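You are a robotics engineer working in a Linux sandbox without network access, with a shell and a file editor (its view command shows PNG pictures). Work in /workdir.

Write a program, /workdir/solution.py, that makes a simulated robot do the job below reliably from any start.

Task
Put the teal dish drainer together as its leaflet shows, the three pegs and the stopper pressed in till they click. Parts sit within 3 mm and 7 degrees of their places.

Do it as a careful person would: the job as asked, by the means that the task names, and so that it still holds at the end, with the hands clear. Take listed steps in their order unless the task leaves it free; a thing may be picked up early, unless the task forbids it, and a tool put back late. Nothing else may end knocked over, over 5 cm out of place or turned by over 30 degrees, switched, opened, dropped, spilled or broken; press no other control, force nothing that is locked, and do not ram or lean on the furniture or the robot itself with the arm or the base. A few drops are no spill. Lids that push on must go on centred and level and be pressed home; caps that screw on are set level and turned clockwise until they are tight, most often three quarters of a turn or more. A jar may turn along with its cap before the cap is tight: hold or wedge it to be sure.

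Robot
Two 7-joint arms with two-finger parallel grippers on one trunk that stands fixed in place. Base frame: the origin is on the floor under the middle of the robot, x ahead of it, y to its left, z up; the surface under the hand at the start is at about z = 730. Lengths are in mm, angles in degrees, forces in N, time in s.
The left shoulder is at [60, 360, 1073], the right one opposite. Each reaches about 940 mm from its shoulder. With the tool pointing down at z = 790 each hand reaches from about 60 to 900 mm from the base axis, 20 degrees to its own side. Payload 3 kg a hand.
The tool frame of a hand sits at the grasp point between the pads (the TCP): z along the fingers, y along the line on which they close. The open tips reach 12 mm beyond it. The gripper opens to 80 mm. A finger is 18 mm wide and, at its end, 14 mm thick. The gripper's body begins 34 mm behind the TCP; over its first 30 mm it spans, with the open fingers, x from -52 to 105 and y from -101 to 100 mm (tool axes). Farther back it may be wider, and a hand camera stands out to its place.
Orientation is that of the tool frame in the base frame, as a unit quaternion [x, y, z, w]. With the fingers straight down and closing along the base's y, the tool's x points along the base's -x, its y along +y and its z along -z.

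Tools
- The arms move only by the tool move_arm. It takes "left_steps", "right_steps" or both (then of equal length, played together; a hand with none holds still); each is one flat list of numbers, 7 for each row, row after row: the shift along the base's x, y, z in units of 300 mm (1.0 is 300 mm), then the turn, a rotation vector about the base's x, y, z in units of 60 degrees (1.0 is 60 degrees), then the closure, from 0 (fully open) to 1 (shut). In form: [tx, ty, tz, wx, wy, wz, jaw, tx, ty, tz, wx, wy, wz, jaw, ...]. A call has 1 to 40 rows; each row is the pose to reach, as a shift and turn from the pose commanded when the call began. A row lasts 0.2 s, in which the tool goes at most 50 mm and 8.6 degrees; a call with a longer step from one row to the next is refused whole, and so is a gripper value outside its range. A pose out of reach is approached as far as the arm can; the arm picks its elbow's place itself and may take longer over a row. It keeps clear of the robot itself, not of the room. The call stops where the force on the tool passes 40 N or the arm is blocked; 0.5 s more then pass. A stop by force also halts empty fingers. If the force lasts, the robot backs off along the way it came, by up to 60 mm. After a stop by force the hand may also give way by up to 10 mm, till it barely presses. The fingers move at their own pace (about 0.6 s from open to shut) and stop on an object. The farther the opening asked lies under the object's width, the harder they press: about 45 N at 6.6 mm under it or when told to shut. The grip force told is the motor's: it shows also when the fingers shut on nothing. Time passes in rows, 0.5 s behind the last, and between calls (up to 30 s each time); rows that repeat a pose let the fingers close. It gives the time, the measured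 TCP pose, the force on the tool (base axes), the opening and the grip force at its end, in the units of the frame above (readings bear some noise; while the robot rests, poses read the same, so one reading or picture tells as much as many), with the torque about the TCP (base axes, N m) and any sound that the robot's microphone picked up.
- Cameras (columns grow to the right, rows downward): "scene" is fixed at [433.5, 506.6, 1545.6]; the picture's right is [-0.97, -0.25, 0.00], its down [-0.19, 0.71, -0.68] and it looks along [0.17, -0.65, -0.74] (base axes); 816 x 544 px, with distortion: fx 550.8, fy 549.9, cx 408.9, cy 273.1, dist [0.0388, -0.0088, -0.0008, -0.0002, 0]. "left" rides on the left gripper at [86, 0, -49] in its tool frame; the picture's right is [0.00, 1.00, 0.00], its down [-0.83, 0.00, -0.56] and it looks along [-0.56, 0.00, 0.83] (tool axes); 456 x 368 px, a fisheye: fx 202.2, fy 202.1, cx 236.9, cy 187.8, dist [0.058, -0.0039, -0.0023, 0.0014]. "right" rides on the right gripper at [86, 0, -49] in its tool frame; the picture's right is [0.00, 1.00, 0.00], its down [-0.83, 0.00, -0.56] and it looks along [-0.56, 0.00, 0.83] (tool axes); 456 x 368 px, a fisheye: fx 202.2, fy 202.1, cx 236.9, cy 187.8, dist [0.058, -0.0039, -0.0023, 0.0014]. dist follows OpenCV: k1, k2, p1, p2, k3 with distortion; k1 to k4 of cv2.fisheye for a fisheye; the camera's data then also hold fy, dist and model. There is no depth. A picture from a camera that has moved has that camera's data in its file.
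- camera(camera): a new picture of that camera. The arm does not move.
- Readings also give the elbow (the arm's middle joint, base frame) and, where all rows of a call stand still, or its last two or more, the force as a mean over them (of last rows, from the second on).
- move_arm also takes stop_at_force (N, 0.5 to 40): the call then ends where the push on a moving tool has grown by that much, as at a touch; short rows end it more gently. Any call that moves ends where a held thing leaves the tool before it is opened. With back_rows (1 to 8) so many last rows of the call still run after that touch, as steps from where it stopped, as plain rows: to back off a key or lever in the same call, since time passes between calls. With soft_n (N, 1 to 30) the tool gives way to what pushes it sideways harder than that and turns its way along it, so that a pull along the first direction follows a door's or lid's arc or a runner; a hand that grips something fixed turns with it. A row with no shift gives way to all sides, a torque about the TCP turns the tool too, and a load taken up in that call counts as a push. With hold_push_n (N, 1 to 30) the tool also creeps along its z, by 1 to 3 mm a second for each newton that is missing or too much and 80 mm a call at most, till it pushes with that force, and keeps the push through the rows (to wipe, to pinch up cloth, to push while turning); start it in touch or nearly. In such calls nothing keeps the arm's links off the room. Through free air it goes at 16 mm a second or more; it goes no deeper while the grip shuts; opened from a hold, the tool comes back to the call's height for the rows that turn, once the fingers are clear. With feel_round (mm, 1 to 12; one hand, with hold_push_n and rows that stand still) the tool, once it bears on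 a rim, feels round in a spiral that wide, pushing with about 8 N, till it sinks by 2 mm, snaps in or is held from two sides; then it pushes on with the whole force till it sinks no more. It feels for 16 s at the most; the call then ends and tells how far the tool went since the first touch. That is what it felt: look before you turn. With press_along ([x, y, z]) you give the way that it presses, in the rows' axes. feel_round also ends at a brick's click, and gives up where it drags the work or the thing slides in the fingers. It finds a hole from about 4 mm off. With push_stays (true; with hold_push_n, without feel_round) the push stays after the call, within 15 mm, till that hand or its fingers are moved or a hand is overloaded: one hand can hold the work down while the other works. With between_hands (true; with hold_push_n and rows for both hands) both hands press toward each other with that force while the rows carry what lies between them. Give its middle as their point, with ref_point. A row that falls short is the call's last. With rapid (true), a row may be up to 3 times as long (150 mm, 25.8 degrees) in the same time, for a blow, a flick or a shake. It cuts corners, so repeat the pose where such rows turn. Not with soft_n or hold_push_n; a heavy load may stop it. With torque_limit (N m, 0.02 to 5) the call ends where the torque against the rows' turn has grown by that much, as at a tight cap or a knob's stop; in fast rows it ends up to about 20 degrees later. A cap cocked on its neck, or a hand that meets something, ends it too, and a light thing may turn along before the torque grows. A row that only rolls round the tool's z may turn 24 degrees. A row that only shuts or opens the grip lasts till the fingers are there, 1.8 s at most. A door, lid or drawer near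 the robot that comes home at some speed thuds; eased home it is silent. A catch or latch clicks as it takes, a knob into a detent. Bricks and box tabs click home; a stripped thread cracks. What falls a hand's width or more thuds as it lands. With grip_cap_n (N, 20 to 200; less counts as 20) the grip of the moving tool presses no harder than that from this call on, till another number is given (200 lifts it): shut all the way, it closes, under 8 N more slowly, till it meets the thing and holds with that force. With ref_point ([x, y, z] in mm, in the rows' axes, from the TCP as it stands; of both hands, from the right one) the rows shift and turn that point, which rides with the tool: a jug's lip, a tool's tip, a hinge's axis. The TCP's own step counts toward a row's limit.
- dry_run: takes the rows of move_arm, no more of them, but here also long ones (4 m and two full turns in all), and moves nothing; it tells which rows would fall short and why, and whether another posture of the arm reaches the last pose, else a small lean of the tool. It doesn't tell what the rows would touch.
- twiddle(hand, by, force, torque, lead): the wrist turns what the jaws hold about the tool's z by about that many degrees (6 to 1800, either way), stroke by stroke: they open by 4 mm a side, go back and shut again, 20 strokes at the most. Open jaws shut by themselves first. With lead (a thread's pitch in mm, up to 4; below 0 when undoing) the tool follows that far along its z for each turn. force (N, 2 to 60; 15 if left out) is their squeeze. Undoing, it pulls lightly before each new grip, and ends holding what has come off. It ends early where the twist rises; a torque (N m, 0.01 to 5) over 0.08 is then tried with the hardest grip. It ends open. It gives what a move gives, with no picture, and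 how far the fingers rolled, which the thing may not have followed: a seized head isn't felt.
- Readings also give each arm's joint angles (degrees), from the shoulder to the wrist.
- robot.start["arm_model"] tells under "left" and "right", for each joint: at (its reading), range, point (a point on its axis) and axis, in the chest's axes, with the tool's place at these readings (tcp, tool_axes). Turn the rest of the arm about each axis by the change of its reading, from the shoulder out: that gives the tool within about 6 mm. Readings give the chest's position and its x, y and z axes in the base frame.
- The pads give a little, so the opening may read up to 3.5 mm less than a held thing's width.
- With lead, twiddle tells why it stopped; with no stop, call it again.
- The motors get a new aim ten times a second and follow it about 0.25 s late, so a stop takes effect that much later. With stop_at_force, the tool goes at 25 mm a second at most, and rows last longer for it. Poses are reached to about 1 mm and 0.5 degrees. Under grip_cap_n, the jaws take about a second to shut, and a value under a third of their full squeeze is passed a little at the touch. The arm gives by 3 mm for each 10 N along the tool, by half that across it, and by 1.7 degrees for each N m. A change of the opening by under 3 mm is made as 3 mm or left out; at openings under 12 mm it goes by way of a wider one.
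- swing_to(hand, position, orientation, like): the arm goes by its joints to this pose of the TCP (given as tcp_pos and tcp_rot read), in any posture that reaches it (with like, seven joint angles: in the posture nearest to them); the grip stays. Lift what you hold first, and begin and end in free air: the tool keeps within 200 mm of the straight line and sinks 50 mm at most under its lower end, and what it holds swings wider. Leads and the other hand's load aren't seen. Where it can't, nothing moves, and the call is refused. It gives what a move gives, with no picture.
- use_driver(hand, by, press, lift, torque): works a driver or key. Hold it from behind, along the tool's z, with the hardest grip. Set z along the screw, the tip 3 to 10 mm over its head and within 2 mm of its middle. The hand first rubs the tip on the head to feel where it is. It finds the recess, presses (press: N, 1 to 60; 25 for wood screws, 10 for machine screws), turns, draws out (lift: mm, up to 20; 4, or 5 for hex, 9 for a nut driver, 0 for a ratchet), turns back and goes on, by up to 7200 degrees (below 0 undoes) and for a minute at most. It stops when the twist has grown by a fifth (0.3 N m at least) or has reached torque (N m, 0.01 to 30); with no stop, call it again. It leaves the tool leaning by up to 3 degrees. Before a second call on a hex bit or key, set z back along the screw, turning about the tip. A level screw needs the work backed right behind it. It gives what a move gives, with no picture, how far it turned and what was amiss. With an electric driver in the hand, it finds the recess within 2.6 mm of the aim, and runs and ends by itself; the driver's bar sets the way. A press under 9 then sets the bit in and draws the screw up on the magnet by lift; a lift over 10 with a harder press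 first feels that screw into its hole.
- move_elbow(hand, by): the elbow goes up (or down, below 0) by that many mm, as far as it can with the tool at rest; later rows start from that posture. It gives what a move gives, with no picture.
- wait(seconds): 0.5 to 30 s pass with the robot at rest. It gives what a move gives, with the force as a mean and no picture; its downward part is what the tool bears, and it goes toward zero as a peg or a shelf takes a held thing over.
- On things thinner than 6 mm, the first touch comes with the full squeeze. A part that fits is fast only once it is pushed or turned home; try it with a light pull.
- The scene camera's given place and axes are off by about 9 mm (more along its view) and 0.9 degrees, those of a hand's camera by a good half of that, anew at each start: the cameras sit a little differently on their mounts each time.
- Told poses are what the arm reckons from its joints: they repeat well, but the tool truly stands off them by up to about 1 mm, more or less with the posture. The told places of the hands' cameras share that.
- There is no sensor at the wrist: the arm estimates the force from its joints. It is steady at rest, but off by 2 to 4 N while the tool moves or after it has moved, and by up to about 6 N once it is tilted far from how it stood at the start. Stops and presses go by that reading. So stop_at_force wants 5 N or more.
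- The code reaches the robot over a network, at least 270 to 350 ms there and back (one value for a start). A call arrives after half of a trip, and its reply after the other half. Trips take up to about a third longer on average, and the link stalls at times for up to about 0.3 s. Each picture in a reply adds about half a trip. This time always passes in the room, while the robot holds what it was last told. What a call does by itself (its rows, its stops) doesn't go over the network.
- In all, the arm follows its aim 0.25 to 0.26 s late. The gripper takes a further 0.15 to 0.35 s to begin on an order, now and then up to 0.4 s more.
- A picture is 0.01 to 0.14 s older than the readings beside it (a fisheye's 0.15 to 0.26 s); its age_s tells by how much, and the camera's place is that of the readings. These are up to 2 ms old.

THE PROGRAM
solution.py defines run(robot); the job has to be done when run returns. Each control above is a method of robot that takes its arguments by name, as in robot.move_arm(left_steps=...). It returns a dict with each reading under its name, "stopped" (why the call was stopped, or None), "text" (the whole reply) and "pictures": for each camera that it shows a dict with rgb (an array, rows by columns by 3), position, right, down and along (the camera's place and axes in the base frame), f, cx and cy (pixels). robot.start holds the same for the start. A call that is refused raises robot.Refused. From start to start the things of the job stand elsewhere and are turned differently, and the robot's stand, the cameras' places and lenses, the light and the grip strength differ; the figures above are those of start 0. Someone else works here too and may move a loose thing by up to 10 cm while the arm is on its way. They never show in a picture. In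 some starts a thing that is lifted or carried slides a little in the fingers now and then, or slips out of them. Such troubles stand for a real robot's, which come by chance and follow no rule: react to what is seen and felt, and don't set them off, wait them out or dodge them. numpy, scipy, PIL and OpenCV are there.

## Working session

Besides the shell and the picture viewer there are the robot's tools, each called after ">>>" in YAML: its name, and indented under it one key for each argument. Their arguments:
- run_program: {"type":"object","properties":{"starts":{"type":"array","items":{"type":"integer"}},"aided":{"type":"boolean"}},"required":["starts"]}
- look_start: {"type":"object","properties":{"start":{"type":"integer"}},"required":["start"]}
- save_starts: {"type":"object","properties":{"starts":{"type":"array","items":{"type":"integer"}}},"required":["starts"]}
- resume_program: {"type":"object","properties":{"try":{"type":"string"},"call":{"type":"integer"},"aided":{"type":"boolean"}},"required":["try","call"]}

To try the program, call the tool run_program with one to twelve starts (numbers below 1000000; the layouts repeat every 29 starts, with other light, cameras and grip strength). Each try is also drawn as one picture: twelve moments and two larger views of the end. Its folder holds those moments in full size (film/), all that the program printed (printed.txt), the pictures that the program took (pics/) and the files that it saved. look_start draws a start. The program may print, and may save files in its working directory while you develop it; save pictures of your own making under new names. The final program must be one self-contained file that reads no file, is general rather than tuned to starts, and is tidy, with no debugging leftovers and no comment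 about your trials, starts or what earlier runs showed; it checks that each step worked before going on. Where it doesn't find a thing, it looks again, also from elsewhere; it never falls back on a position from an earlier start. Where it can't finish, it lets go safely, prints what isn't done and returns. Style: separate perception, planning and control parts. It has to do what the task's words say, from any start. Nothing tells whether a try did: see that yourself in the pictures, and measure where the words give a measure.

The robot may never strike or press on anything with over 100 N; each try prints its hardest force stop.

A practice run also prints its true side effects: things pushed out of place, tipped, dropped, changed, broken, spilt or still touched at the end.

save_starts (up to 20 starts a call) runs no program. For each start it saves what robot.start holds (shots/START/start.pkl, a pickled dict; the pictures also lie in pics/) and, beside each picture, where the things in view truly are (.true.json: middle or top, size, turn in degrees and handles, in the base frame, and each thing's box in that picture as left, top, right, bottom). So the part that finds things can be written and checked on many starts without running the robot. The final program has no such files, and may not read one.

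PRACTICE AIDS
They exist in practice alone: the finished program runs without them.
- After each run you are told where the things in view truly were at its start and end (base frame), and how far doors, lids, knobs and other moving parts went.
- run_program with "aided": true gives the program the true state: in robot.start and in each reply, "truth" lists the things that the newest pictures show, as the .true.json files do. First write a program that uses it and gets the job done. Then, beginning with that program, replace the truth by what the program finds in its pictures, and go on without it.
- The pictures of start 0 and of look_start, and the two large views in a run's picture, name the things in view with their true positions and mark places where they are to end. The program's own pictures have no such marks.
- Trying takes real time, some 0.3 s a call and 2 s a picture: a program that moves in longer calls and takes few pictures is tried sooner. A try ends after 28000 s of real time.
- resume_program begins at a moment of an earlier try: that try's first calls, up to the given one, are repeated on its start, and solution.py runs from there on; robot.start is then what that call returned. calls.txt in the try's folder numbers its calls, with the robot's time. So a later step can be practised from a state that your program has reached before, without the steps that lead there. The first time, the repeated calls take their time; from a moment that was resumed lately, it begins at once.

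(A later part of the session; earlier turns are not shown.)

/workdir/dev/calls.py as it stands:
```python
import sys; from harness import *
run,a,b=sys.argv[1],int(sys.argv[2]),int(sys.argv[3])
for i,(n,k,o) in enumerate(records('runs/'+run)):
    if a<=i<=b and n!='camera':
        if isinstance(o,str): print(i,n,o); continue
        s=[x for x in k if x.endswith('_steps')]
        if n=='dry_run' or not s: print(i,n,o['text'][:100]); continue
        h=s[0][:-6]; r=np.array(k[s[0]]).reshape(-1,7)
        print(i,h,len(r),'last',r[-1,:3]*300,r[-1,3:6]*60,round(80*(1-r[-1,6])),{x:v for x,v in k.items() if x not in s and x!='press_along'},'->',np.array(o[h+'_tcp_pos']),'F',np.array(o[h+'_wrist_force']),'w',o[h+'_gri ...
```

>>> run_program:
  starts: [130,148,151,127,128,136,102,144,124]
  aided: true

```text
start 130: the program ran to its end; ended at 1422 s after 587 calls; force stops 0; side effects: none; picture: runs/022_start130/film.png
truly, at the start (base frame, mm): drainer base middle [607.0, 25.0, 740.0], turned -178.0 degrees; bamboo rail middle [878.0, 237.0, 739.0], turned -87.0 degrees; bamboo rail middle [884.0, -58.0, 739.0], turned -77.0 degrees; plate divider middle [662.0, 288.0, 778.0], turned -120.0 degrees; plate divider middle [697.0, 268.0, 778.0], turned -120.0 degrees; plate divider middle [731.0, 248.0, 778.0], turned -120.0 degrees; plate divider middle [766.0, 228.0, 778.0], turned -120.0 degrees; plate divider middle [801.0, 208.0, 778.0], turned -120.0 degrees; cutlery cup middle [666.0, -178.0, 772.0], turned 131.0 degrees; cup partition middle [715.0, -361.0, 786.0], turned -99.0 degrees; brush pot middle [788.0, -350.0, 760.0], turned 79.0 degrees; glass peg middle [808.0, -95.0, 783.0], turned -95.0 degrees; glass peg middle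 [803.0, -140.0, 783.0], turned -95.0 degrees; glass peg middle [799.0, -185.0, 783.0], turned -95.0 degrees; drain stopper middle [452.0, -150.0, 739.0], turned 21.0 degrees; divider block middle [731.0, 248.0, 741.0], turned -120.0 degrees
truly, at the end (base frame, mm): drainer base middle [607.0, 26.0, 740.0], turned -178.0 degrees; bamboo rail middle [661.0, -45.0, 746.0], turned 2.0 degrees; bamboo rail middle [659.0, 35.0, 746.0], turned -178.0 degrees; plate divider middle [716.0, -3.0, 781.0], turned -88.0 degrees; plate divider middle [688.0, -4.0, 781.0], turned -88.0 degrees; plate divider middle [660.0, -5.0, 781.0], turned -88.0 degrees; plate divider middle [633.0, -6.0, 782.0], turned -88.0 degrees; plate divider middle [604.0, -7.0, 781.0], turned -88.0 degrees; cutlery cup middle [509.0, -37.0, 779.0], turned -178.0 degrees; cup partition middle [508.0, -37.0, 791.0], turned -178.0 degrees; brush pot middle [508.0, 40.0, 767.0], turned 81.0 degrees; glass peg middle [573.0, 90.0, 785.0], turned -104.0 degrees; glass peg middle [717.0, 95.0, 785.0], turned -103.0 degrees; glass peg middle [645.0, 93.0, 785.0], turned -88.0 degrees; drain stopper middle [493.0, 96.0, 746.0], turned 23.0 degrees; valve cover middle [620.0, -505.0, 749.0], turned -90.0 degrees
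160 410s Looking again, as the rail did not follow the fingers.
587 1422s The drainer is together.

start 148: the program ran to its end; ended at 1381 s after 569 calls; force stops 0; side effects: none; picture: runs/022_start148/film.png
truly, at the start (base frame, mm): drainer base middle [501.0, -27.0, 740.0], turned -180.0 degrees; bamboo rail middle [797.0, 47.0, 739.0], turned -72.0 degrees; bamboo rail middle [911.0, 241.0, 739.0], turned 79.0 degrees; plate divider middle [620.0, 279.0, 778.0], turned -106.0 degrees; plate divider middle [659.0, 268.0, 778.0], turned -106.0 degrees; plate divider middle [697.0, 257.0, 778.0], turned -106.0 degrees; plate divider middle [736.0, 246.0, 778.0], turned -106.0 degrees; plate divider middle [774.0, 235.0, 778.0], turned -106.0 degrees; cutlery cup middle [657.0, -243.0, 772.0], turned -77.0 degrees; cup partition middle [839.0, -312.0, 786.0], turned -93.0 degrees; brush pot middle [841.0, -402.0, 760.0], turned 69.0 degrees; glass peg middle [762.0, -114.0, 783.0], turned -83.0 degrees; glass peg middle [767.0, -159.0, 783.0], turned -83.0 degrees; glass peg middle [773.0, -204.0, 783.0], turned -83.0 degrees; drain stopper middle [737.0, -288.0, 739.0], turned -138.0 degrees; valve cover middle [620.0, -505.0, 749.0], turned -90.0 degrees
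truly, at the end (base frame, mm): drainer base middle [501.0, -26.0, 740.0], turned -180.0 degrees; bamboo rail middle [553.0, -99.0, 746.0], turned 0.0 degrees; bamboo rail middle [553.0, -19.0, 746.0], turned 0.0 degrees; plate divider middle [609.0, -58.0, 781.0], turned -90.0 degrees; plate divider middle [581.0, -59.0, 781.0], turned -90.0 degrees; plate divider middle [525.0, -59.0, 781.0], turned -90.0 degrees; plate divider middle [553.0, -59.0, 781.0], turned -90.0 degrees; plate divider middle [497.0, -58.0, 781.0], turned -90.0 degrees; cutlery cup middle [402.0, -85.0, 779.0], turned 0.0 degrees; cup partition middle [403.0, -85.0, 791.0], turned 180.0 degrees; brush pot middle [401.0, -10.0, 767.0], turned 69.0 degrees; glass peg middle [469.0, 39.0, 785.0], turned -90.0 degrees; glass peg middle [541.0, 40.0, 785.0], turned -75.0 degrees; glass peg middle [613.0, 40.0, 785.0], turned -90.0 degrees; drain stopper middle [389.0, 47.0, 746.0], turned -91.0 degrees; valve cover middle [620.0, -505.0, 749.0], turned -90.0 degrees
262 628s Looking again, as a part slipped out of the left hand.
410 998s Looking again, as the brush pot is not where it was.
569 1381s The drainer is together.

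start 151: the program ran to its end; ended at 442 s after 215 calls; force stops 0; side effects: none; picture: runs/022_start151/film.png
truly, at the start (base frame, mm): drainer base middle [597.0, -158.0, 740.0], turned -98.0 degrees; bamboo rail middle [841.0, -85.0, 739.0], turned -96.0 degrees; bamboo rail middle [902.0, -119.0, 739.0], turned -89.0 degrees; plate divider middle [541.0, 148.0, 778.0], turned -61.0 degrees; plate divider middle [575.0, 168.0, 778.0], turned -61.0 degrees; plate divider middle [610.0, 187.0, 778.0], turned -61.0 degrees; plate divider middle [645.0, 207.0, 778.0], turned -61.0 degrees; plate divider middle [680.0, 227.0, 778.0], turned -61.0 degrees; cutlery cup middle [588.0, -371.0, 772.0], turned 95.0 degrees; cup partition middle [849.0, -301.0, 786.0], turned -88.0 degrees; brush pot middle [724.0, -445.0, 760.0], turned -78.0 degrees; glass peg middle [776.0, -190.0, 783.0], turned -86.0 degrees; glass peg middle [779.0, -235.0, 783.0], turned -86.0 degrees; glass peg middle [783.0, -280.0, 783.0], turned -86.0 degrees; drain stopper middle [882.0, -376.0, 739.0], turned 2.0 degrees; divider block middle [610.0, 187.0, 741.0], turned -61.0 degrees
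truly, at the end (base frame, mm): drainer base middle [597.0, -158.0, 740.0], turned -98.0 degrees; bamboo rail middle [841.0, -85.0, 739.0], turned -96.0 degrees; bamboo rail middle [902.0, -119.0, 739.0], turned -89.0 degrees; plate divider middle [541.0, 148.0, 778.0], turned -61.0 degrees; plate divider middle [575.0, 168.0, 778.0], turned -61.0 degrees; plate divider middle [610.0, 187.0, 778.0], turned -61.0 degrees; plate divider middle [645.0, 207.0, 778.0], turned -61.0 degrees; plate divider middle [680.0, 227.0, 778.0], turned -61.0 degrees; cutlery cup middle [588.0, -371.0, 772.0], turned 95.0 degrees; cup partition middle [849.0, -301.0, 786.0], turned -88.0 degrees; brush pot middle [724.0, -445.0, 760.0], turned -78.0 degrees; glass peg middle [776.0, -190.0, 783.0], turned -86.0 degrees; glass peg middle [779.0, -235.0, 783.0], turned -86.0 degrees; glass peg middle [783.0, -280.0, 783.0], turned -86.0 degrees; drain stopper middle [450.0, -150.0, 739.0], turned -80.0 degrees; valve cover middle [620.0, -555.0, 749.0], turned -90.0 degrees
49 137s Looking again, as a part slipped out of the right hand.
199 405s Looking again, as the stopper does not go in.
207 428s Looking again, as the right arm did not get through: it fell short.
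208 429s Looking again, as the right arm did not get through: it fell short.
209 431s Looking again, as the right arm did not get through: it fell short.
210 432s Looking again, as the right arm did not get through: it fell short.
211 434s Looking again, as the right arm did not get through: it fell short.
212 436s Looking again, as the right arm did not get through: it fell short.
213 438s Looking again, as the right arm did not get through: it fell short.
214 439s Looking again, as the right arm did not get through: it fell short.
215 442s The hands are not clear, as the right arm did not get through: it fell short.
215 442s Not built in: stopper, rail, rail, divider, divider, divider, divider, divider, peg, peg, peg, brush pot, cutlery cup, partition

start 127: the program ran to its end; ended at 1311 s after 556 calls; force stops 1, the hardest at 43 N; side effects: none; picture: runs/022_start127/film.png
truly, at the start (base frame, mm): drainer base middle [640.0, -30.0, 740.0], turned -90.0 degrees; bamboo rail middle [424.0, 51.0, 739.0], turned -105.0 degrees; bamboo rail middle [789.0, -12.0, 739.0], turned 83.0 degrees; plate divider middle [606.0, 216.0, 778.0], turned -93.0 degrees; plate divider middle [646.0, 214.0, 778.0], turned -93.0 degrees; plate divider middle [686.0, 212.0, 778.0], turned -93.0 degrees; plate divider middle [726.0, 210.0, 778.0], turned -93.0 degrees; plate divider middle [766.0, 208.0, 778.0], turned -93.0 degrees; cutlery cup middle [604.0, -264.0, 772.0], turned -74.0 degrees; cup partition middle [760.0, -331.0, 786.0], turned -99.0 degrees; brush pot middle [465.0, -225.0, 760.0], turned -111.0 degrees; glass peg middle [798.0, -145.0, 783.0], turned -89.0 degrees; glass peg middle [799.0, -190.0, 783.0], turned -89.0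 degrees; glass peg middle [800.0, -235.0, 783.0], turned -89.0 degrees; drain stopper middle [698.0, -284.0, 739.0], turned 63.0 degrees; slotted block middle [760.0, -331.0, 743.0], turned -99.0 degrees
truly, at the end (base frame, mm): drainer base middle [641.0, -30.0, 740.0], turned -90.0 degrees; bamboo rail middle [713.0, 23.0, 746.0], turned -90.0 degrees; bamboo rail middle [633.0, 22.0, 746.0], turned 90.0 degrees; plate divider middle [673.0, 79.0, 781.0], turned -180.0 degrees; plate divider middle [673.0, 51.0, 781.0], turned -179.0 degrees; plate divider middle [674.0, 23.0, 781.0], turned -180.0 degrees; plate divider middle [673.0, -5.0, 781.0], turned -180.0 degrees; plate divider middle [673.0, -33.0, 781.0], turned -180.0 degrees; cutlery cup middle [699.0, -130.0, 779.0], turned -90.0 degrees; cup partition middle [700.0, -130.0, 791.0], turned -89.0 degrees; brush pot middle [623.0, -130.0, 767.0], turned -66.0 degrees; glass peg middle [574.0, -62.0, 785.0], turned -90.0 degrees; glass peg middle [575.0, 10.0, 785.0], turned -90.0 degrees; glass peg middle [575.0, 82.0, 785.0], turned -90.0 degrees; drain stopper middle [566.0, -142.0, 746.0], turned 63.0 degrees; valve cover middle [570.0, -505.0, 749.0], turned -90.0 degrees
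63 162s Looking again, as the right arm did not get through: stopped in row 3 (right hand): the force on the tool passed its limit at 43 N (the readings are from after the stop); the commanded pose is now the measured one.
556 1311s The drainer is together.

start 128: the program ran to its end; ended at 1139 s after 495 calls; force stops 0; side effects: none; picture: runs/022_start128/film.png
truly, at the start (base frame, mm): drainer base middle [616.0, 29.0, 740.0], turned 175.0 degrees; bamboo rail middle [678.0, -257.0, 739.0], turned 85.0 degrees; bamboo rail middle [826.0, 121.0, 739.0], turned -83.0 degrees; plate divider middle [571.0, 221.0, 778.0], turned -73.0 degrees; plate divider middle [609.0, 233.0, 778.0], turned -73.0 degrees; plate divider middle [647.0, 245.0, 778.0], turned -73.0 degrees; plate divider middle [685.0, 257.0, 778.0], turned -73.0 degrees; plate divider middle [723.0, 269.0, 778.0], turned -73.0 degrees; cutlery cup middle [489.0, -326.0, 772.0], turned -72.0 degrees; cup partition middle [753.0, -309.0, 786.0], turned -73.0 degrees; brush pot middle [401.0, -175.0, 760.0], turned -11.0 degrees; glass peg middle [821.0, -110.0, 783.0], turned -81.0 degrees; glass peg middle [828.0, -154.0, 783.0], turned -81.0 degrees; glass peg middle [835.0, -199.0, 783.0], turned -81.0 degrees; drain stopper middle [866.0, -298.0, 739.0], turned 1.0 degrees; divider block middle [647.0, 245.0, 741.0], turned -73.0 degrees
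truly, at the end (base frame, mm): drainer base middle [617.0, 29.0, 740.0], turned 175.0 degrees; bamboo rail middle [663.0, -46.0, 746.0], turned 175.0 degrees; bamboo rail middle [669.0, 33.0, 746.0], turned -5.0 degrees; plate divider middle [721.0, -11.0, 781.0], turned -95.0 degrees; plate divider middle [693.0, -9.0, 781.0], turned -94.0 degrees; plate divider middle [666.0, -7.0, 781.0], turned -94.0 degrees; plate divider middle [638.0, -4.0, 781.0], turned -94.0 degrees; plate divider middle [610.0, -2.0, 781.0], turned -94.0 degrees; cutlery cup middle [511.0, -19.0, 779.0], turned -5.0 degrees; cup partition middle [511.0, -19.0, 791.0], turned -5.0 degrees; brush pot middle [519.0, 56.0, 767.0], turned -16.0 degrees; glass peg middle [591.0, 98.0, 785.0], turned -80.0 degrees; glass peg middle [662.0, 92.0, 785.0], turned -80.0 degrees; glass peg middle [734.0, 86.0, 785.0], turned -50.0 degrees; drain stopper middle [511.0, 112.0, 746.0], turned 13.0 degrees; valve cover middle [570.0, -505.0, 749.0], turned -90.0 degrees
55 144s Looking again, as a part slipped out of the right hand.
495 1138s The drainer is together.

start 136: the program ran to its end; ended at 1223 s after 534 calls; force stops 0; side effects: none; picture: runs/022_start136/film.png
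truly, at the start (base frame, mm): drainer base middle [655.0, 4.0, 740.0], turned -90.0 degrees; bamboo rail middle [798.0, 58.0, 739.0], turned -90.0 degrees; bamboo rail middle [836.0, 74.0, 739.0], turned -89.0 degrees; plate divider middle [684.0, 263.0, 778.0], turned -85.0 degrees; plate divider middle [723.0, 267.0, 778.0], turned -85.0 degrees; plate divider middle [763.0, 270.0, 778.0], turned -85.0 degrees; plate divider middle [803.0, 274.0, 778.0], turned -85.0 degrees; plate divider middle [843.0, 277.0, 778.0], turned -85.0 degrees; cutlery cup middle [470.0, 3.0, 772.0], turned 97.0 degrees; cup partition middle [680.0, -223.0, 786.0], turned -96.0 degrees; brush pot middle [470.0, -100.0, 760.0], turned 145.0 degrees; glass peg middle [843.0, -88.0, 783.0], turned -101.0 degrees; glass peg middle [834.0, -132.0, 783.0], turned -101.0 degrees; glass peg middle [825.0, -176.0, 783.0], turned -101.0 degrees; drain stopper middle [549.0, -188.0, 739.0], turned 152.0 degrees; tube seal middle [495.0, 795.0, 747.0], turned -90.0 degrees
truly, at the end (base frame, mm): drainer base middle [654.0, 4.0, 740.0], turned -90.0 degrees; bamboo rail middle [726.0, 56.0, 746.0], turned -90.0 degrees; bamboo rail middle [646.0, 55.0, 746.0], turned -90.0 degrees; plate divider middle [686.0, 84.0, 781.0], turned 1.0 degrees; plate divider middle [686.0, 112.0, 781.0], turned 1.0 degrees; plate divider middle [686.0, 56.0, 781.0], turned 0.0 degrees; plate divider middle [686.0, 28.0, 781.0], turned 0.0 degrees; plate divider middle [687.0, -1.0, 781.0], turned 0.0 degrees; cutlery cup middle [713.0, -96.0, 779.0], turned 90.0 degrees; cup partition middle [714.0, -96.0, 791.0], turned -90.0 degrees; brush pot middle [637.0, -97.0, 767.0], turned 145.0 degrees; glass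 peg middle [588.0, -29.0, 785.0], turned -105.0 degrees; glass peg middle [588.0, 43.0, 785.0], turned -105.0 degrees; glass peg middle [587.0, 115.0, 785.0], turned -105.0 degrees; drain stopper middle [580.0, -109.0, 746.0], turned 153.0 degrees; valve cover middle [570.0, -455.0, 749.0], turned -90.0 degrees
139 337s Looking again, as the rail is not where it was.
534 1223s The drainer is together.

start 102: the program ran to its end; ended at 1264 s after 532 calls; force stops 0; side effects: none; picture: runs/022_start102/film.png
truly, at the start (base frame, mm): drainer base middle [475.0, 77.0, 740.0], turned -29.0 degrees; bamboo rail middle [772.0, 148.0, 739.0], turned 103.0 degrees; bamboo rail middle [847.0, 235.0, 739.0], turned -89.0 degrees; plate divider middle [626.0, 336.0, 778.0], turned -89.0 degrees; plate divider middle [666.0, 336.0, 778.0], turned -89.0 degrees; plate divider middle [706.0, 337.0, 778.0], turned -89.0 degrees; plate divider middle [746.0, 337.0, 778.0], turned -89.0 degrees; plate divider middle [786.0, 338.0, 778.0], turned -89.0 degrees; cutlery cup middle [597.0, -257.0, 772.0], turned 110.0 degrees; cup partition middle [691.0, -178.0, 786.0], turned -99.0 degrees; brush pot middle [708.0, -262.0, 760.0], turned -161.0 degrees; glass peg middle [830.0, 21.0, 783.0], turned -92.0 degrees; glass peg middle [828.0, -24.0, 783.0], turned -92.0 degrees; glass peg middle [826.0, -69.0, 783.0], turned -92.0 degrees; drain stopper middle [788.0, -205.0, 739.0], turned 135.0 degrees; slotted block middle [691.0, -178.0, 743.0], turned -99.0 degrees
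truly, at the end (base frame, mm): drainer base middle [475.0, 77.0, 740.0], turned -30.0 degrees; bamboo rail middle [465.0, 166.0, 746.0], turned 150.0 degrees; bamboo rail middle [426.0, 96.0, 746.0], turned -30.0 degrees; plate divider middle [421.0, 145.0, 781.0], turned -119.0 degrees; plate divider middle [470.0, 117.0, 781.0], turned -119.0 degrees; plate divider middle [494.0, 104.0, 781.0], turned -119.0 degrees; plate divider middle [446.0, 131.0, 781.0], turned -119.0 degrees; plate divider middle [396.0, 158.0, 781.0], turned -119.0 degrees; cutlery cup middle [590.0, 78.0, 779.0], turned 150.0 degrees; cup partition middle [590.0, 78.0, 791.0], turned -30.0 degrees; brush pot middle [554.0, 12.0, 767.0], turned -115.0 degrees; glass peg middle [470.0, 4.0, 785.0], turned -93.0 degrees; glass peg middle [407.0, 39.0, 785.0], turned -89.0 degrees; glass peg middle [345.0, 75.0, 785.0], turned -90.0 degrees; drain stopper middle [536.0, -43.0, 746.0], turned 134.0 degrees; valve cover middle [570.0, -405.0, 749.0], turned -90.0 degrees
376 882s Looking again, as the brush pot is not where it was.
532 1264s The drainer is together.

start 144: the program ran to its end; ended at 1077 s after 472 calls; force stops 0; side effects: none; picture: runs/022_start144/film.png
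truly, at the start (base frame, mm): drainer base middle [640.0, 20.0, 740.0], turned -90.0 degrees; bamboo rail middle [778.0, 153.0, 739.0], turned -89.0 degrees; bamboo rail middle [818.0, 129.0, 739.0], turned -90.0 degrees; plate divider middle [493.0, 291.0, 778.0], turned -105.0 degrees; plate divider middle [532.0, 280.0, 778.0], turned -105.0 degrees; plate divider middle [571.0, 270.0, 778.0], turned -105.0 degrees; plate divider middle [609.0, 259.0, 778.0], turned -105.0 degrees; plate divider middle [648.0, 249.0, 778.0], turned -105.0 degrees; cutlery cup middle [544.0, -240.0, 772.0], turned 113.0 degrees; cup partition middle [686.0, -229.0, 786.0], turned -50.0 degrees; brush pot middle [912.0, -266.0, 760.0], turned -59.0 degrees; glass peg middle [828.0, -74.0, 783.0], turned -94.0 degrees; glass peg middle [825.0, -119.0, 783.0], turned -94.0 degrees; glass peg middle [822.0, -164.0, 783.0], turned -94.0 degrees; drain stopper middle [609.0, -170.0, 739.0], turned 127.0 degrees; divider block middle [571.0, 270.0, 741.0], turned -105.0 degrees
truly, at the end (base frame, mm): drainer base middle [640.0, 20.0, 740.0], turned -90.0 degrees; bamboo rail middle [713.0, 72.0, 746.0], turned -90.0 degrees; bamboo rail middle [633.0, 72.0, 746.0], turned -90.0 degrees; plate divider middle [672.0, 16.0, 781.0], turned -180.0 degrees; plate divider middle [673.0, 44.0, 781.0], turned -180.0 degrees; plate divider middle [673.0, 129.0, 781.0], turned -180.0 degrees; plate divider middle [673.0, 72.0, 781.0], turned -180.0 degrees; plate divider middle [673.0, 101.0, 781.0], turned -180.0 degrees; cutlery cup middle [698.0, -80.0, 779.0], turned 90.0 degrees; cup partition middle [698.0, -80.0, 791.0], turned -90.0 degrees; brush pot middle [623.0, -80.0, 767.0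], turned 15.0 degrees; glass peg middle [574.0, -12.0, 785.0], turned -91.0 degrees; glass peg middle [574.0, 60.0, 785.0], turned -90.0 degrees; glass peg middle [574.0, 132.0, 785.0], turned -90.0 degrees; drain stopper middle [566.0, -92.0, 746.0], turned -173.0 degrees; valve cover middle [570.0, -455.0, 749.0], turned -90.0 degrees
472 1077s The drainer is together.

start 124: the program ran to its end; ended at 1057 s after 474 calls; force stops 0; side effects: none; picture: runs/022_start124/film.png
truly, at the start (base frame, mm): drainer base middle [638.0, -51.0, 740.0], turned -89.0 degrees; bamboo rail middle [785.0, -19.0, 739.0], turned -88.0 degrees; bamboo rail middle [831.0, -3.0, 739.0], turned -84.0 degrees; plate divider middle [502.0, 197.0, 778.0], turned -85.0 degrees; plate divider middle [542.0, 200.0, 778.0], turned -85.0 degrees; plate divider middle [582.0, 204.0, 778.0], turned -85.0 degrees; plate divider middle [622.0, 207.0, 778.0], turned -85.0 degrees; plate divider middle [662.0, 210.0, 778.0], turned -85.0 degrees; cutlery cup middle [421.0, -149.0, 772.0], turned 33.0 degrees; cup partition middle [773.0, -376.0, 786.0], turned -52.0 degrees; brush pot middle [524.0, -297.0, 760.0], turned 172.0 degrees; glass peg middle [814.0, -171.0, 783.0], turned -99.0 degrees; glass peg middle [808.0, -215.0, 783.0], turned -99.0 degrees; glass peg middle [801.0, -260.0, 783.0], turned -99.0 degrees; drain stopper middle [551.0, -367.0, 739.0], turned 50.0 degrees; divider block middle [582.0, 204.0, 741.0], turned -85.0 degrees
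truly, at the end (base frame, mm): drainer base middle [638.0, -51.0, 740.0], turned -89.0 degrees; bamboo rail middle [710.0, 2.0, 746.0], turned -89.0 degrees; bamboo rail middle [630.0, 1.0, 746.0], turned -89.0 degrees; plate divider middle [672.0, -54.0, 781.0], turned 1.0 degrees; plate divider middle [671.0, -26.0, 781.0], turned 0.0 degrees; plate divider middle [671.0, 2.0, 781.0], turned 1.0 degrees; plate divider middle [670.0, 30.0, 781.0], turned 1.0 degrees; plate divider middle [669.0, 58.0, 781.0], turned 0.0 degrees; cutlery cup middle [698.0, -150.0, 779.0], turned 91.0 degrees; cup partition middle [699.0, -151.0, 791.0], turned -89.0 degrees; brush pot middle [622.0, -151.0, 767.0], turned 173.0 degrees; glass peg middle [573.0, -83.0, 785.0], turned -104.0 degrees; glass peg middle [572.0, -11.0, 785.0], turned -104.0 degrees; glass peg middle [571.0, 61.0, 785.0], turned -104.0 degrees; drain stopper middle [566.0, -164.0, 746.0], turned 51.0 degrees; valve cover middle [570.0, -555.0, 749.0], turned -90.0 degrees
474 1057s The drainer is together.
```

```bash
cd /workdir && python3 dev/summ.py 022 130 148 127 128 136 102 144 124 | cut -c1-2200
```

```text
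022_start102  |43 sto r3.0 t2.1 p2.0 placed 0.54 sto [0.6 0.6 0.2] [0.1 0.2 0. ] @78 NOTE thumb 1.6 True  [0. 0. 0.] [0. 0. 0.] |82 rai l4.0 t-0.6 p-0.6 |106 DRA l2.7 |118 DRA l1.5 |130 rai l3.0 t-0.5 p-0.5 |154 div l2.7 t-0.5 p-0.5 |180 div l3.5 t-0.1 p-0.2 |206 div l3.2 t-0.8 p-0.9 |232 div l3.5 t-0.4 p-0.5 |259 div l3.2 t-0.6 p-0.6 |285 peg r4.2 t2.9 p2.7 |314 peg r5.1 t2.8 p2.6 |342 peg l5.0 SLID@356(0.48,0.78 [ 3.6 -0.1  7.8] [ 0.2  0.  -0.1]) t1.5 p1.3 |371 bru r2.5 @376 brush pot 0.13 [-1.6 6.6 0. ] @376 PRINT Looking again, as the brush pot is not where it was. |420 bru r2.8 t0.1 p0.0 |443 cut r2.7 t0.1 p-0.1 |466 par r3.1 t0.7 p0.6 @532 PRINT The drainer is together. @532 cpu 112 mem 429 

022_start124  |45 sto r3.0 t3.9 p1.3 @78 NOTE thumb 1.9 True  [0. 0. 0.] [0. 0. 0.] |82 rai r7.2 t-0.2 p-0.2 |106 DRA r3.1 |119 rai l3.0 t0.0 p0.0 |145 div l3.4 t-0.4 p-0.3 |172 div l4.7 t-0.7 p-0.8 |199 div l4.7 t-0.5 p-0.6 |226 div l3.9 t0.2 p-0.4 |252 div l4.3 t-0.2 p-0.3 |279 peg r2.5 t12.1 p1.5 |303 peg r2.6 t2.2 p2.0 |329 peg r3.4 t1.8 p1.7 |355 bru r2.5 t-0.5 p-0.5 |378 cut r4.4 t7.5 t-0.2 p-0.7 |409 par r2.8 t0.7 p0.6 @474 PRINT The drainer is together. @474 cpu 85 mem 404 

022_start127  |47 sto r5.3 @63 STOP stopped in row 3 (right hand): the force on the tool passed its limit at 43 N (the re @63 PRINT Looking again, as the right arm did not get through: stopped in row 3 (right hand):  |115 sto r5.5 t1.7 p1.6 @146 NOTE thumb 2.1 True  [0. 0. 0.] [0. 0. 0.] |150 rai l3.8 t-0.4 p-0.1 |174 DRA l6.7 |188 DRA l3.9 |201 rai l2.5 t9.6 t-0.4 p-0.4 |233 div l3.4 t-0.3 p-0.5 |260 div l4.7 t0.4 p-0.0 |287 div l4.7 t-0.0 p-0.1 |314 div l4.7 t-0.4 p-0.3 |343 div l4.3 t-0.2 p-0.2 |370 peg r2.5 t2.0 p1.8 |396 peg r2.5 t2.2 p1.9 |421 peg r2.9 t2.3 p2.1 |446 bru r2.8 t-0.1 p-0.2 |469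 cut r2.6 t-0.2 p-0.4 |492 par r2.7 t0.4 p0.4 placed 0.70 par [ 1.7 -0.7 0.9] [-0.2 -1.5 0.1] @556 PRINT The drainer is together. @556 cpu 130 mem 438 

022_start128  |45 sto r5.2 @55 STOP stopped in row 14 (right hand): the held thing left the tool; the commanded pose is n @55 PRINT Looking again, as a part slipped out of the right hand. @98 NOTE find stopper [0.77, 0.77, 0.72, 0.55, 0.53, 0.46] [511.5 112.8 738.2] [ 1.6  1.5 -0.  @105 NOTE thumb 2.2 True  [0. 0. 0.] [0. 0. 0.] |109 rai r5.1 t0.1 p0.1 |136 DRA l2.3 |147 rai l3.0 t0.2 p0.1 |171 div l3.0 t-0.1 p-0.2 |197 div l3.5 t-0.2 p-0.2 |223 div l3.5 t-0.3 p-0.4 |249 div l4.2 t-0.1 p-0.1 |276 div l3.1 t0.1 p-0.0 |301 peg r4.4 t2.1 p1.9 |326 peg r4.3 t1.9 p1.7 |352 peg r3.8 t2.3 p2.0 |377 bru r2.5 t-0.2 p-0.4 |402 cut r2.9 t-0.4 p-0.4 |427 par r3.0 t1.1 p0.8 @495 PRINT The drainer is together. @495 cpu 150 mem 404 

022_start130  |47 sto r3.0 t4.5 p1.4 |73 DRA l6.0 |87 DRA l2.7 |98 rai l6.9 t-0.0 p-0.0 |126 DRA l8.6 |140 DRA l5.8 |151 DRA l3.1 @160 rail 0.26 [ -1.2 -13.9 0. ] @160 PRINT Looking again, as the rail did not follow the fingers. |204 DRA l6.5 @215 rail 0.78 [2.3 1.5 0. ] |218 DRA l6.2 |232 DRA l3.1 |243 rai l3.6 t0.0 p-0.1 |268 div l3.0 t-0.4 p-0.5 |292 div l3.6 t-0.3 p-0.3 |316 div l3.6 t-0.3 p-0.3 |341 div l3.6 t-0.7 p-0.7 |365 div l3.2 t-0.3 p-0.3 |390 peg r3.6 t1.5 p1.3 |415 peg r2.5 t1.7 p1.5 |441 peg r4.2 t1.9 p1.8 |466 bru r2.5 t0.0 p-0.2 |492 cut r2.8 t-0.3 p-0.4 |518 par r3.1 t1.2 p0.6 placed 0.59 par [-1.2 -1.3 -0.1] [-0.2 0.4 0.1] @587 PRINT The drainer is together. @587 cpu 172 mem 411 
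Traceback (most recent call last):
  File "/workdir/dev/summ.py", line 10, in <module>
    k=re.findall(r"'(.*?)', '(.*?)', \((.*?)\)",r)[0]; out+=f' |{n} {k[0][:3]} {k[1][0]}{k[2]}'
      ~~~~~~~~~~~~~~~~~~~~~~~~~~~~~~~~~~~~~~~~~~~~^^^
IndexError: list index out of range
```

```bash
cd /workdir && grep -v "placed 0.[6-9]" runs/022_start151/dbg.txt | cut -c1-170 | sed -n 10,130p
```

```text
  40    88s stopper [0.83, 0.4, 0.32, 0.33, 0.29] [ 880.2 -377.3  730. ] [0. 0. 0.]
  40    88s leaflet [0.77, 0.18, 0.21] [933.9 -81.8 730. ] [ -0.   -0.  -90.1]
  41    88s plan ('stopper', 'right', (7.1)) [ 0.   0.  23.9] [ 11.8 -28.4  43.9]
  44   127s track stopper 0.75 [0.3 0.9 0. ] [0. 0. 0.]
  49   137s STOP stopped in row 4 (right hand): the held thing left the tool; the commanded pose is now the measured one
  49   137s PRINT Looking again, as a part slipped out of the right hand.
  90   231s base [0.28, 0.81, 0.81] [ 597.1 -158.9  730. ] [ -0.    0.  -98.5]
  90   231s cutlery cup [0.69, 0.16, 0.2, 0.18, 0.22, 0.69] [ 587.5 -371.8  730. ] [-0.   0.   5.2]
  90   231s brush pot [0.71, 0.29, 0.32, 0.33, 0.17, 0.71] [ 722.6 -446.6  730. ] [0. 0. 0.]
  90   231s divider block [0.75, 0.58, 0.59, 0.16, 0.2, 0.75] [610.7 186.3 730. ] [  0.    0.  119.4]
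  90   231s slotted block [0.73, 0.29, 0.36, 0.32, 0.23, 0.73] [ 848.  -303.1  730. ] [ 0.   0.  91.2]
  90   231s rail [0.71, 0.74, 0.58, 0.6, 0.4, 0.74] [840.3 -86.7 730. ] [ 0.  -0.  83.5]
  90   231s rail [0.76, 0.79, 0.28, 0.31, 0.63, 0.76] [ 901.3 -121.2  730. ] [-0.  -0.  90.8]
  90   231s peg block [0.76, 0.53, 0.56, 0.26, 0.28, 0.76] [ 778.9 -236.6  730. ] [ 0.  0. 94.]
  90   231s stopper [0.79, 0.33, 0.31, 0.41, 0.33] [ 880.5 -375.1  730. ] [0. 0. 0.]
  91   231s plan ('stopper', 'right', (7.1)) [ 0.   0.  23.9] [ 11.8 -28.4  43.9]
  94   270s track stopper 0.76 [1.1 1.2 0. ] [0. 0. 0.]
 104   292s track base 0.78 [0.1 0.8 0. ] [ 0.  -0.  -0.1]
 104   292s dheld 0.64 [0.2 0.3 0.2] [-0.1 -0.2  0. ]
 104   292s dheld 0.65 [0.2 0.3 0.3] [-0.1 -1.6  0.1]
 111   303s touch ((12.3), array([1.6, 0.2])) 
 114   304s track base 0.76 [0.3 0.4 0. ] [ 0. -0.  0.]
 114   304s dheld 0.7 [0.1 0.1 0.1] [-0.1 -0.   0.1]
 114   304s dheld 0.7 [0.1 0.1 0.1] [-0.1 -0.2  0.1]
 121   314s touch ((12.6), array([2.1, 0.1])) 
 124   315s track base 0.75 [0.5 0.5 0. ] [ 0. -0.  0.]
 124   315s dheld 0.69 [0.1 0.2 0.1] [-0.  -0.2  0. ]
 124   315s dheld 0.71 [0.1 0.2 0.3] [-0.  -1.2  0. ]
 129   324s touch ((11.0), array([1.5, 0.2])) 
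 132   325s track base 0.76 [0.  0.4 0. ] [ 0. -0. -0.]
 132   325s dheld 0.69 [0.2 0.3 0.2] [-0.1 -0.1  0.1]
 132   325s dheld 0.68 [-0.   0.3  0.4] [-0.1 -0.6  0.1]
 139   335s touch ((11.7), array([1.6, 0.2])) 
 142   336s track base 0.76 [0.4 0.3 0. ] [ 0.  -0.  -0.1]
 142   336s dheld 0.66 [0.3 0.  0.4] [ 0.  -0.1 -0. ]
 142   336s dheld 0.68 [0.2 0.  0.6] [ 0.  -1.3 -0. ]
 149   346s touch ((12.1), array([1.3, 0. ])) 
 152   348s track base 0.76 [0.4 0.1 0. ] [ 0.  -0.  -0.1]
 152   348s dheld 0.66 [0.2 0.1 0.2] [ 0.1 -0.2 -0. ]
 152   348s dheld 0.68 [-0.   0.1  0.6] [ 0.  -1.3 -0. ]
 159   358s touch ((11.9), array([ 1.7, -0.2])) 
 162   359s track base 0.75 [0.2 0.4 0. ] [-0.  -0.   0.1]
 162   359s dheld 0.71 [-0.1  0.1 -0. ] [-0.  -0.2  0. ]
 162   359s dheld 0.71 [-0.1  0.1  0. ] [-0.  -1.1  0. ]
 169   369s touch ((11.3), array([2., 0.])) 
 172   371s track base 0.75 [0.4 0.2 0. ] [ 0. -0. -0.]
 172   371s dheld 0.66 [0.4 0.4 0.1] [-0.2 -0.1  0.1]
 172   371s dheld 0.6 [-0.4  0.4  0.7] [-0.2  4.6  0.1]
 179   381s touch ((12.5), array([1.7, 0.1])) 
 182   382s track base 0.77 [0.3 0.6 0. ] [0. 0. 0.]
 182   382s dheld 0.67 [0.1 0.1 0.2] [-0.  -0.3  0. ]
 182   382s dheld 0.7 [-0.   0.2  0.5] [-0.  -1.5  0. ]
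 189   393s touch ((12.2), array([ 1.9, -0.2])) 
 192   394s track base 0.76 [0.1 0.1 0. ] [-0. -0.  0.]
 192   394s dheld 0.69 [-0.1  0.2  0.1] [-0.1 -0.2  0.1]
 192   394s dheld 0.71 [-0.2  0.2  0.4] [-0.1 -1.7  0. ]
 198   403s touch ((11.9), array([1.9, 0.5])) 
 199   405s PRINT Looking again, as the stopper does not go in.
 207   428s PRINT Looking again, as the right arm did not get through: it fell short.
 208   429s PRINT Looking again, as the right arm did not get through: it fell short.
 209   431s PRINT Looking again, as the right arm did not get through: it fell short.
 210   432s PRINT Looking again, as the right arm did not get through: it fell short.
 211   434s PRINT Looking again, as the right arm did not get through: it fell short.
 212   436s PRINT Looking again, as the right arm did not get through: it fell short.
 213   438s PRINT Looking again, as the right arm did not get through: it fell short.
 214   439s PRINT Looking again, as the right arm did not get through: it fell short.
 215   442s PRINT The hands are not clear, as the right arm did not get through: it fell short.
 215   442s PRINT Not built in: stopper, rail, rail, divider, divider, divider, divider, divider, peg, peg, peg, brush pot, cutlery cup, partition
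 215   442s cpu 74 mem 291
```

```bash
cd /workdir && ./py dev/calls.py 022_start151 42 50 | cut -c1-220; echo; ./py dev/calls.py 022_start151 95 122 | cut -c1-220; echo;  ./py dev/calls.py 022_start151 197 209 | cut -c1-220
```

```text
42 right 15 last [ 430.    52.8 -191.8] [ 11.9 -28.2  44.1] 44 {} -> [ 880.4 -377.   858.2] F [ 2.5 -0.5 -0.4] w 44.1  
43 right 14 last [ -0.2  -0.3 -60.2] [-0.1 -0.2  0.1] 44 {'stop_at_force': 7.0} -> [ 880.  -377.3  798. ] F [ 1.9 -0.2 -3.9] w 44.1  
45 right 3 last [  0.5   1.  -28. ] [-0.  -0.2 -0.5] 44 {} -> [ 880.4 -377.   769.8] F [ 1.  -0.7 -2. ] w 44.1  
46 right 5 last [  0.1   0.7 -15.9] [0.2 0.3 0.4] 44 {'stop_at_force': 7.0} -> [ 880.3 -375.8  754.6] F [ 2.8  0.1 -2.9] w 44.1  
47 right 5 last [0. 0. 0.] [0. 0. 0.] 0 {} -> [ 880.2 -375.9  754.5] F [ 2.8  0.  -2.9] w 21.4  
48 right 5 last [ 0.  0. 26.] [0. 0. 0.] 0 {} -> [ 880.1 -375.8  779.9] F [ 2.2 -1.  -0.9] w 21.4  
49 right 18 last [-372.5  116.9   59.7] [ -0.    0.  -23.5] 0 {} -> [ 864.9 -371.   840.2] F [ 0.1  0.4 -0.4] w 0.0  stopped in row 4 (right hand): the held thing left the tool;
50 right 15 last [-414.9  -59.   209.8] [-11.6  28.3 -43.1] 0 {} -> [ 449.7 -429.6 1049.6] F [ 2.6 -2.1 -2.5] w 0.0  

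95 right 3 last [  0.9   2.2 -27.5] [-0.1 -0.2  0.2] 44 {} -> [ 881.6 -373.5  769.8] F [ 3.1 -1.5 -1.5] w 44.1  
96 right 5 last [ -0.   -0.4 -15.9] [0.2 0.3 0.2] 44 {'stop_at_force': 7.0} -> [ 881.6 -374.2  754. ] F [ 2.1  0.1 -1.9] w 44.1  
97 right 5 last [0. 0. 0.] [0. 0. 0.] 0 {} -> [ 881.6 -374.3  754.1] F [ 2.3  1.2 -2.9] w 21.4  
98 right 5 last [ 0.  0. 26.] [0. 0. 0.] 0 {} -> [ 881.7 -373.9  780.5] F [ 2.4 -0.8 -2.7] w 21.4  
99 right 18 last [-374.5  115.    58.5] [ -0.3   0.2 -23.5] 0 {} -> [ 506.9 -258.9  838.6] F [ 2.1  0.5 -1.9] w 21.4  
100 right 13 last [  0.3  -0.  -59.6] [ 0.2 -0.2  0.4] 0 {'stop_at_force': 7.0} -> [ 508.2 -258.7  783.7] F [ 0.8  1.5 -2.1] w 22.2  
101 dry_run every row is in reach
102 left 21 last [  91.3 -564.9 -144.9] [ -23.   -17.6 -103.4] 80 {} -> [ 540.9 -134.9  904.7] F [ 0.9  0.3 -0.1] w 80.0  
105 right 3 last [-0.5  0.3 -9.5] [-0.4  0.2 -0.3] 0 {} -> [ 508.1 -259.8  778.4] F [1.8 1.9 0. ] w 22.2  
106 right 2 last [-0.4  0.9 -4.2] [-0.2 -0.5 -0.3] 0 {} -> [ 508.5 -258.6  777.2] F [ 3.4  0.4 -0.3] w 22.2  
107 right 2 last [-0.8 -0.3 -3. ] [-0.2 -0.5 -0.3] 0 {} -> [ 509.5 -258.6  776.3] F [ 2.1 -0.8 -1.8] w 22.2  
108 right 3 last [-1.8 -0.3 -6.6] [ 0.3 -0.7  0.2] 0 {} -> [ 509.5 -258.7  775.2] F [ 2.2 -1.3 -1.4] w 22.2  
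109 right 2 last [-1.8 -0.2 -5.5] [ 0.3 -0.6 -0.3] 0 {} -> [ 509.4 -258.9  773.7] F [ 1.7 -0.2 -1.9] w 22.2  
110 right 2 last [-1.7 -0.  -4. ] [ 0.2 -0.7 -0.3] 0 {} -> [ 509.3 -258.6  772.9] F [ 1.4 -0.5 -1.5] w 22.2  
111 right 10 last [ -1.6  -0.3 -14.2] [ 0.2 -0.7 -0.3] 0 {'stop_at_force': 6} -> [ 509.3 -258.7  773. ] F [ 1.5 -0.6 -1.5] w 22.2  
112 right 2 last [0.  0.  6.2] [0. 0. 0.] 0 {} -> [ 509.4 -258.7  778.9] F [ 1.8 -0.2 -1.8] w 22.2  
115 right 2 last [-1.9  0.  -4.8] [ 0.2 -1.2  0.2] 0 {} -> [ 509.4 -258.8  778.3] F [ 2.4 -1.  -2.4] w 22.2  
116 right 2 last [-1.9  0.1 -4.2] [-0.1 -0.5  0.3] 0 {} -> [ 508.4 -259.6  776.2] F [ 2.6 -1.  -1.1] w 22.2  
117 right 2 last [-0.9  0.9 -2.1] [-0.  -0.7 -0.2] 0 {} -> [ 508.9 -258.5  776.6] F [ 2.2 -0.1 -2. ] w 22.2  
118 right 3 last [-1.4 -0.2 -7. ] [-0.1 -0.7 -0.2] 0 {} -> [ 508.9 -258.8  774.3] F [ 2.4  0.5 -0.2] w 22.2  
119 right 2 last [-1.4  0.1 -4.7] [ 0.4 -0.8 -0.2] 0 {} -> [ 508.9 -258.7  774.3] F [ 2.4  0.5 -0.2] w 22.2  
120 right 2 last [-1.4  0.  -4.7] [ 0.4 -0.8 -0.2] 0 {} -> [ 508.9 -258.5  773.1] F [ 2.6 -0.5 -0.4] w 22.2  
121 right 11 last [ -1.4  -0.2 -14.5] [ 0.4 -0.8 -0.2] 0 {'stop_at_force': 6} -> [ 509.6 -258.6  773.2] F [ 2.6 -0.6 -0.9] w 22.2  
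122 right 2 last [0.  0.  5.9] [0. 0. 0.] 0 {} -> [ 509.6 -258.7  778.8] F [ 1.5  0.9 -2.6] w 22.2  

197 right 2 last [-1.   0.  -3.8] [-0.  -0.7 -0.4] 0 {} -> [ 511.8 -259.1  772.5] F [ 3.1 -0.2 -1.9] w 22.2  
198 right 10 last [ -2.3  -0.4 -14. ] [-0.  -0.7 -0.4] 0 {'stop_at_force': 6} -> [ 511.4 -259.   772.4] F [ 3.9 -0.5 -2.4] w 22.2  
199 right 2 last [0.  0.  6.6] [0. 0. 0.] 0 {} -> [ 511.2 -259.6  778.7] F [ 1.9 -0.1 -1.9] w 22.2  
200 left 21 last [-91.1 564.6 145.5] [ 23.1  17.6 103.5] 80 {} -> [ 450.   429.5 1051.1] F [-1.  -1.9 -0.1] w 80.0  
201 dry_run every row is in reach
202 right 13 last [-61.5 109.6  20.2] [ -0.4  -0.6 -66.9] 0 {} -> [ 449.2 -149.6  799.2] F [ 1.6  0.1 -1.7] w 22.2  
203 right 14 last [  0.4  -0.3 -48.2] [ 0.1 -0.2  0.3] 0 {'stop_at_force': 7.0} -> [ 450.2 -150.3  755.2] F [ 2.9  1.3 -0.4] w 22.2  stopped in row 14 (right hand): the force on the tool change
204 right 8 last [0. 0. 0.] [0. 0. 0.] 0 {'hold_push_n': 2} -> [ 450.2 -150.3  755.1] F [3.2 1.2 2.1] w 22.2  
205 right 5 last [0. 0. 0.] [0. 0. 0.] 28 {} -> [ 450.2 -150.2  754.2] F [2.5 0.6 0.3] w 28.5  
206 right 8 last [ 0.   0.  58.8] [0. 0. 0.] 28 {} -> [ 450.3 -150.6  812.7] F [ 2.4 -0.3  0.8] w 28.5  
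207 right 13 last [  -0.3 -279.4  237.3] [11.4 28.2 44. ] 28 {} -> [ 449.2 -301.5  939.8] F [2.5 0.6 0.5] w 28.5  
208 right 8 last [   0.8 -128.5  110.2] [ 2.4 13.5 20.6] 28 {} -> [ 449.3 -301.4  939.8] F [2.5 0.6 0.4] w 28.5  
209 right 8 last [   0.7 -128.6  110.2] [ 2.5 13.5 20.6] 28 {} -> [ 448.6 -303.9  941. ] F [ 1.  -0.6 -0.3] w 28.5  
```

```bash
cd /workdir && sed -i "s/k=re.findall(r\"'(.\*?)', '(.\*?)', \\\\((.\*?)\\\\)\",r)\[0\]/k=re.findall(r\"'(.*?)', '(.*?)', \\\\(?([-\\\\d.]+)\",r)[0]/" dev/summ.py && grep findall dev/summ.py | head -1; python3 dev/summ.py 022 148 136 144 | cut -c1-2200; ./py dev/calls.py 022_start128 48 56 | cut -c1-220;  ./py dev/calls.py 022_start127 50 66 | cut -c1-220
```

```text
            k=re.findall(r"'(.*?)', '(.*?)', \(?([-\d.]+)",r)[0]; out+=f' |{n} {k[0][:3]} {k[1][0]}{k[2]}'
022_start136  |45 sto r3.8 t1.9 p1.7 @78 NOTE thumb 2.5 True  [0. 0. 0.] [0. 0. 0.] |83 DRA l4.1 |95 DRA r1.7 @107 rail 0.77 [-2.9 0.4 0. ] |110 rai r5.7 t-0.0 p-0.1 |136 DRA l2.5 @139 rail 0.11 [6.3 6. 0. ] @139 PRINT Looking again, as the rail is not where it was. |185 rai l5.4 t0.2 p0.2 |211 div l3.4 t-0.7 p-0.8 |236 div l4.3 t-0.5 p-0.5 |260 div l4.7 t-0.6 p-0.6 |285 div l3.9 t-0.2 p-0.2 |312 div l5.0 t-0.4 p-0.5 placed 0.77 div [ 0.6 -1.6 -0.2] [-0.7 0.3 -0.9] |340 peg r3.9 t2.2 p1.9 |365 peg r4.1 t12.2 p2.1 |390 peg r4.5 t2.2 p2.0 |416 bru r2.5 t0.0 p-0.1 |442 cut r2.5 @445 cutlery cup 0.53 [ 0. 0.4 -0. ] t-0.3 p-0.3 |468 par r2.6 t0.9 p0.6 @534 PRINT The drainer is together. @534 cpu 125 mem 404 

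022_start144  |47 sto r4.2 t1.7 p1.4 placed 0.51 sto [0.9 0.3 0.1] [-0.1 -0.2 -0. ] @79 NOTE thumb 2.2 True  [0. 0. 0.] [0. 0. 0.] |83 rai l6.1 t-0.3 p-0.3 |107 DRA l1.8 |118 rai l2.5 t0.2 p0.2 |144 div l3.3 t-0.5 p-0.6 |170 div l4.6 t0.2 p0.2 |197 div l4.2 t-0.2 p-0.4 |224 div l4.6 SLID@237(0.41,0.76 [-0.2  0.6 16.8] [-0.1  0.3  0.2]) t0.9 p0.8 |252 div l4.2 t-0.1 p-0.3 |280 peg r3.8 t12.4 p1.7 |305 peg r3.9 t2.3 p2.0 |330 peg r4.2 t2.1 p1.9 |355 bru r6.4 t0.4 p0.3 |382 cut r2.6 t-0.1 p-0.3 |406 par r2.9 t0.5 p0.4 @472 PRINT The drainer is together. @472 cpu 85 mem 430 

022_start148  |41 sto r3.8 t1.7 p1.6 @74 NOTE thumb 2.0 True  [0. 0. 0.] [0. 0. 0.] |78 rai l6.3 t0.2 p0.2 |102 DRA l4.9 |115 DRA l4.7 |129 rai l3.8 t0.2 p0.2 |154 div l2.9 t0.1 p-0.0 |180 div l3.5 t-0.7 p-0.8 |205 div l3.5 t-0.3 p-0.4 |231 div l3.1 t-0.2 p-0.3 |255 div l3.1 @262 STOP stopped in row 5 (left hand): the held thing left the tool; the commanded pose is now @262 PRINT Looking again, as a part slipped out of the left hand. @305 NOTE find divider [0.73, 0.43, 0.24, 0.42, 0.26, 0.44] [775.4 235.2 737.5] [   2.     0.2  |306 div l3.8 @308 divider 0.53 [ 0.1 0.7 -0. ] t0.5 p-0.1 |330 peg r2.5 t1.8 p1.5 |357 peg r2.5 t2.6 p2.3 |382 peg r2.5 t1.5 p1.3 |408 bru r3.9 @410 brush pot 0.12 [ 2.6 -4.6 0. ] @410 PRINT Looking again, as the brush pot is not where it was. |454 bru r2.5 t0.2 p0.1 |479 cut r3.0 t0.1 p0.1 |504 par r4.3 t0.8 p0.6 @569 PRINT The drainer is together. @569 cpu 174 mem 398 

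49 right 3 last [  0.3   0.7 -28. ] [ 0.2  0.  -0.1] 44 {} -> [ 867.2 -297.5  770.3] F [ 0.2  1.8 -0.8] w 44.0  
50 right 5 last [ -0.5  -0.  -16.9] [ 0.2  0.  -0.1] 44 {'stop_at_force': 7.0} -> [ 866.5 -297.5  753.3] F [ 1.2 -0.7 -2. ] w 44.0  
51 right 5 last [0. 0. 0.] [0. 0. 0.] 0 {} -> [ 866.6 -297.5  753.3] F [ 0.7 -0.7 -1.8] w 21.7  
52 right 5 last [ 0.  0. 26.] [0. 0. 0.] 0 {} -> [ 866.5 -297.5  779.3] F [ 0.   0.  -2.3] w 21.7  
53 right 22 last [-355.3  409.8   59. ] [-0.  -0.  10.4] 0 {} -> [510.8 111.5 838.1] F [-0.6 -0.1 -1.8] w 21.7  
54 right 1 last [0.4 0.8 0.2] [-0.  -0.   0.2] 0 {} -> [511.9 113.  838.6] F [-0.6  0.6 -1.5] w 21.7  
55 right 14 last [ -0.7  -0.7 -60.3] [-0.  -0.1 -0.3] 0 {'stop_at_force': 7.0} -> [510.9 112.5 778.4] F [ 0.3 -0.5 -0.6] w 0.0  stopped in row 14 (right hand): the held thing left the tool
56 right 18 last [ -60.9 -542.5  271.6] [ -9.9  18.7 -54.5] 0 {} -> [ 449.9 -430.6 1049.9] F [ 0.5 -0.2  0.1] w 0.0  
51 right 3 last [  0.    0.3 -27.5] [0.1 0.  0.1] 44 {} -> [ 698.2 -284.9  770.9] F [ 0.3 -1.5  0.3] w 44.0  
52 right 5 last [ -0.1   0.5 -18.5] [0.1 0.  0.2] 44 {'stop_at_force': 7.0} -> [ 698.  -284.1  751.4] F [-0.3 -0.8  0.4] w 44.0  
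53 right 5 last [0. 0. 0.] [0. 0. 0.] 0 {} -> [ 698.  -284.2  751.6] F [-0.6 -1.   0.7] w 21.6  
54 right 5 last [ 0.  0. 26.] [0. 0. 0.] 0 {} -> [ 697.6 -284.1  777.6] F [-0.4 -1.7  0.5] w 21.6  
55 right 12 last [-131.8  142.1   73.8] [  0.   -0.  -30.1] 0 {} -> [ 566.3 -142.4  852. ] F [-0.5 -2.   1.4] w 21.6  
56 right 17 last [ -0.5   0.4 -75.6] [ 0.  -0.1  0. ] 0 {'stop_at_force': 7.0} -> [ 566.8 -142.   783.6] F [ 0.1 -1.3  0.9] w 21.6  stopped in row 16 (right hand): the force on the tool change
57 right 3 last [ 0.  0. 12.] [0. 0. 0.] 0 {} -> [ 565.7 -141.7  795.2] F [ 0.3 -0.6 -0.4] w 21.6  
58 dry_run every row is in reach
59 left 19 last [ 116.1 -401.4 -103.3] [-19.6 -19.4 -88.3] 80 {} -> [565.3  28.2 946.2] F [-3.3  0.4 -0.7] w 80.1  
62 right 6 last [  0.6  -0.7 -24.5] [ 0.  -0.2  0. ] 0 {} -> [ 568.4 -141.7  781.4] F [-6.3 -1.7 23.8] w 22.4  
63 right 3 last [ -2.1  -0.7 -10.5] [1.8 0.4 0.6] 0 {} -> [ 570.  -142.3  781.6] F [-0.7 -0.2  5.6] w 22.4  stopped in row 3 (right hand): the force on the tool passed 
64 left 19 last [-115.2  401.7  103.5] [19.6 19.6 88.2] 80 {} -> [ 450.3  431.1 1049.9] F [-1.3 -0.4 -2.5] w 80.1  
65 dry_run every row is in reach
66 right 8 last [-68.7 117.3  14.2] [ 1.9  1.2 30.1] 0 {} -> [499.9 -24.7 794.7] F [ 0.7 -1.8  0.3] w 22.4  
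```

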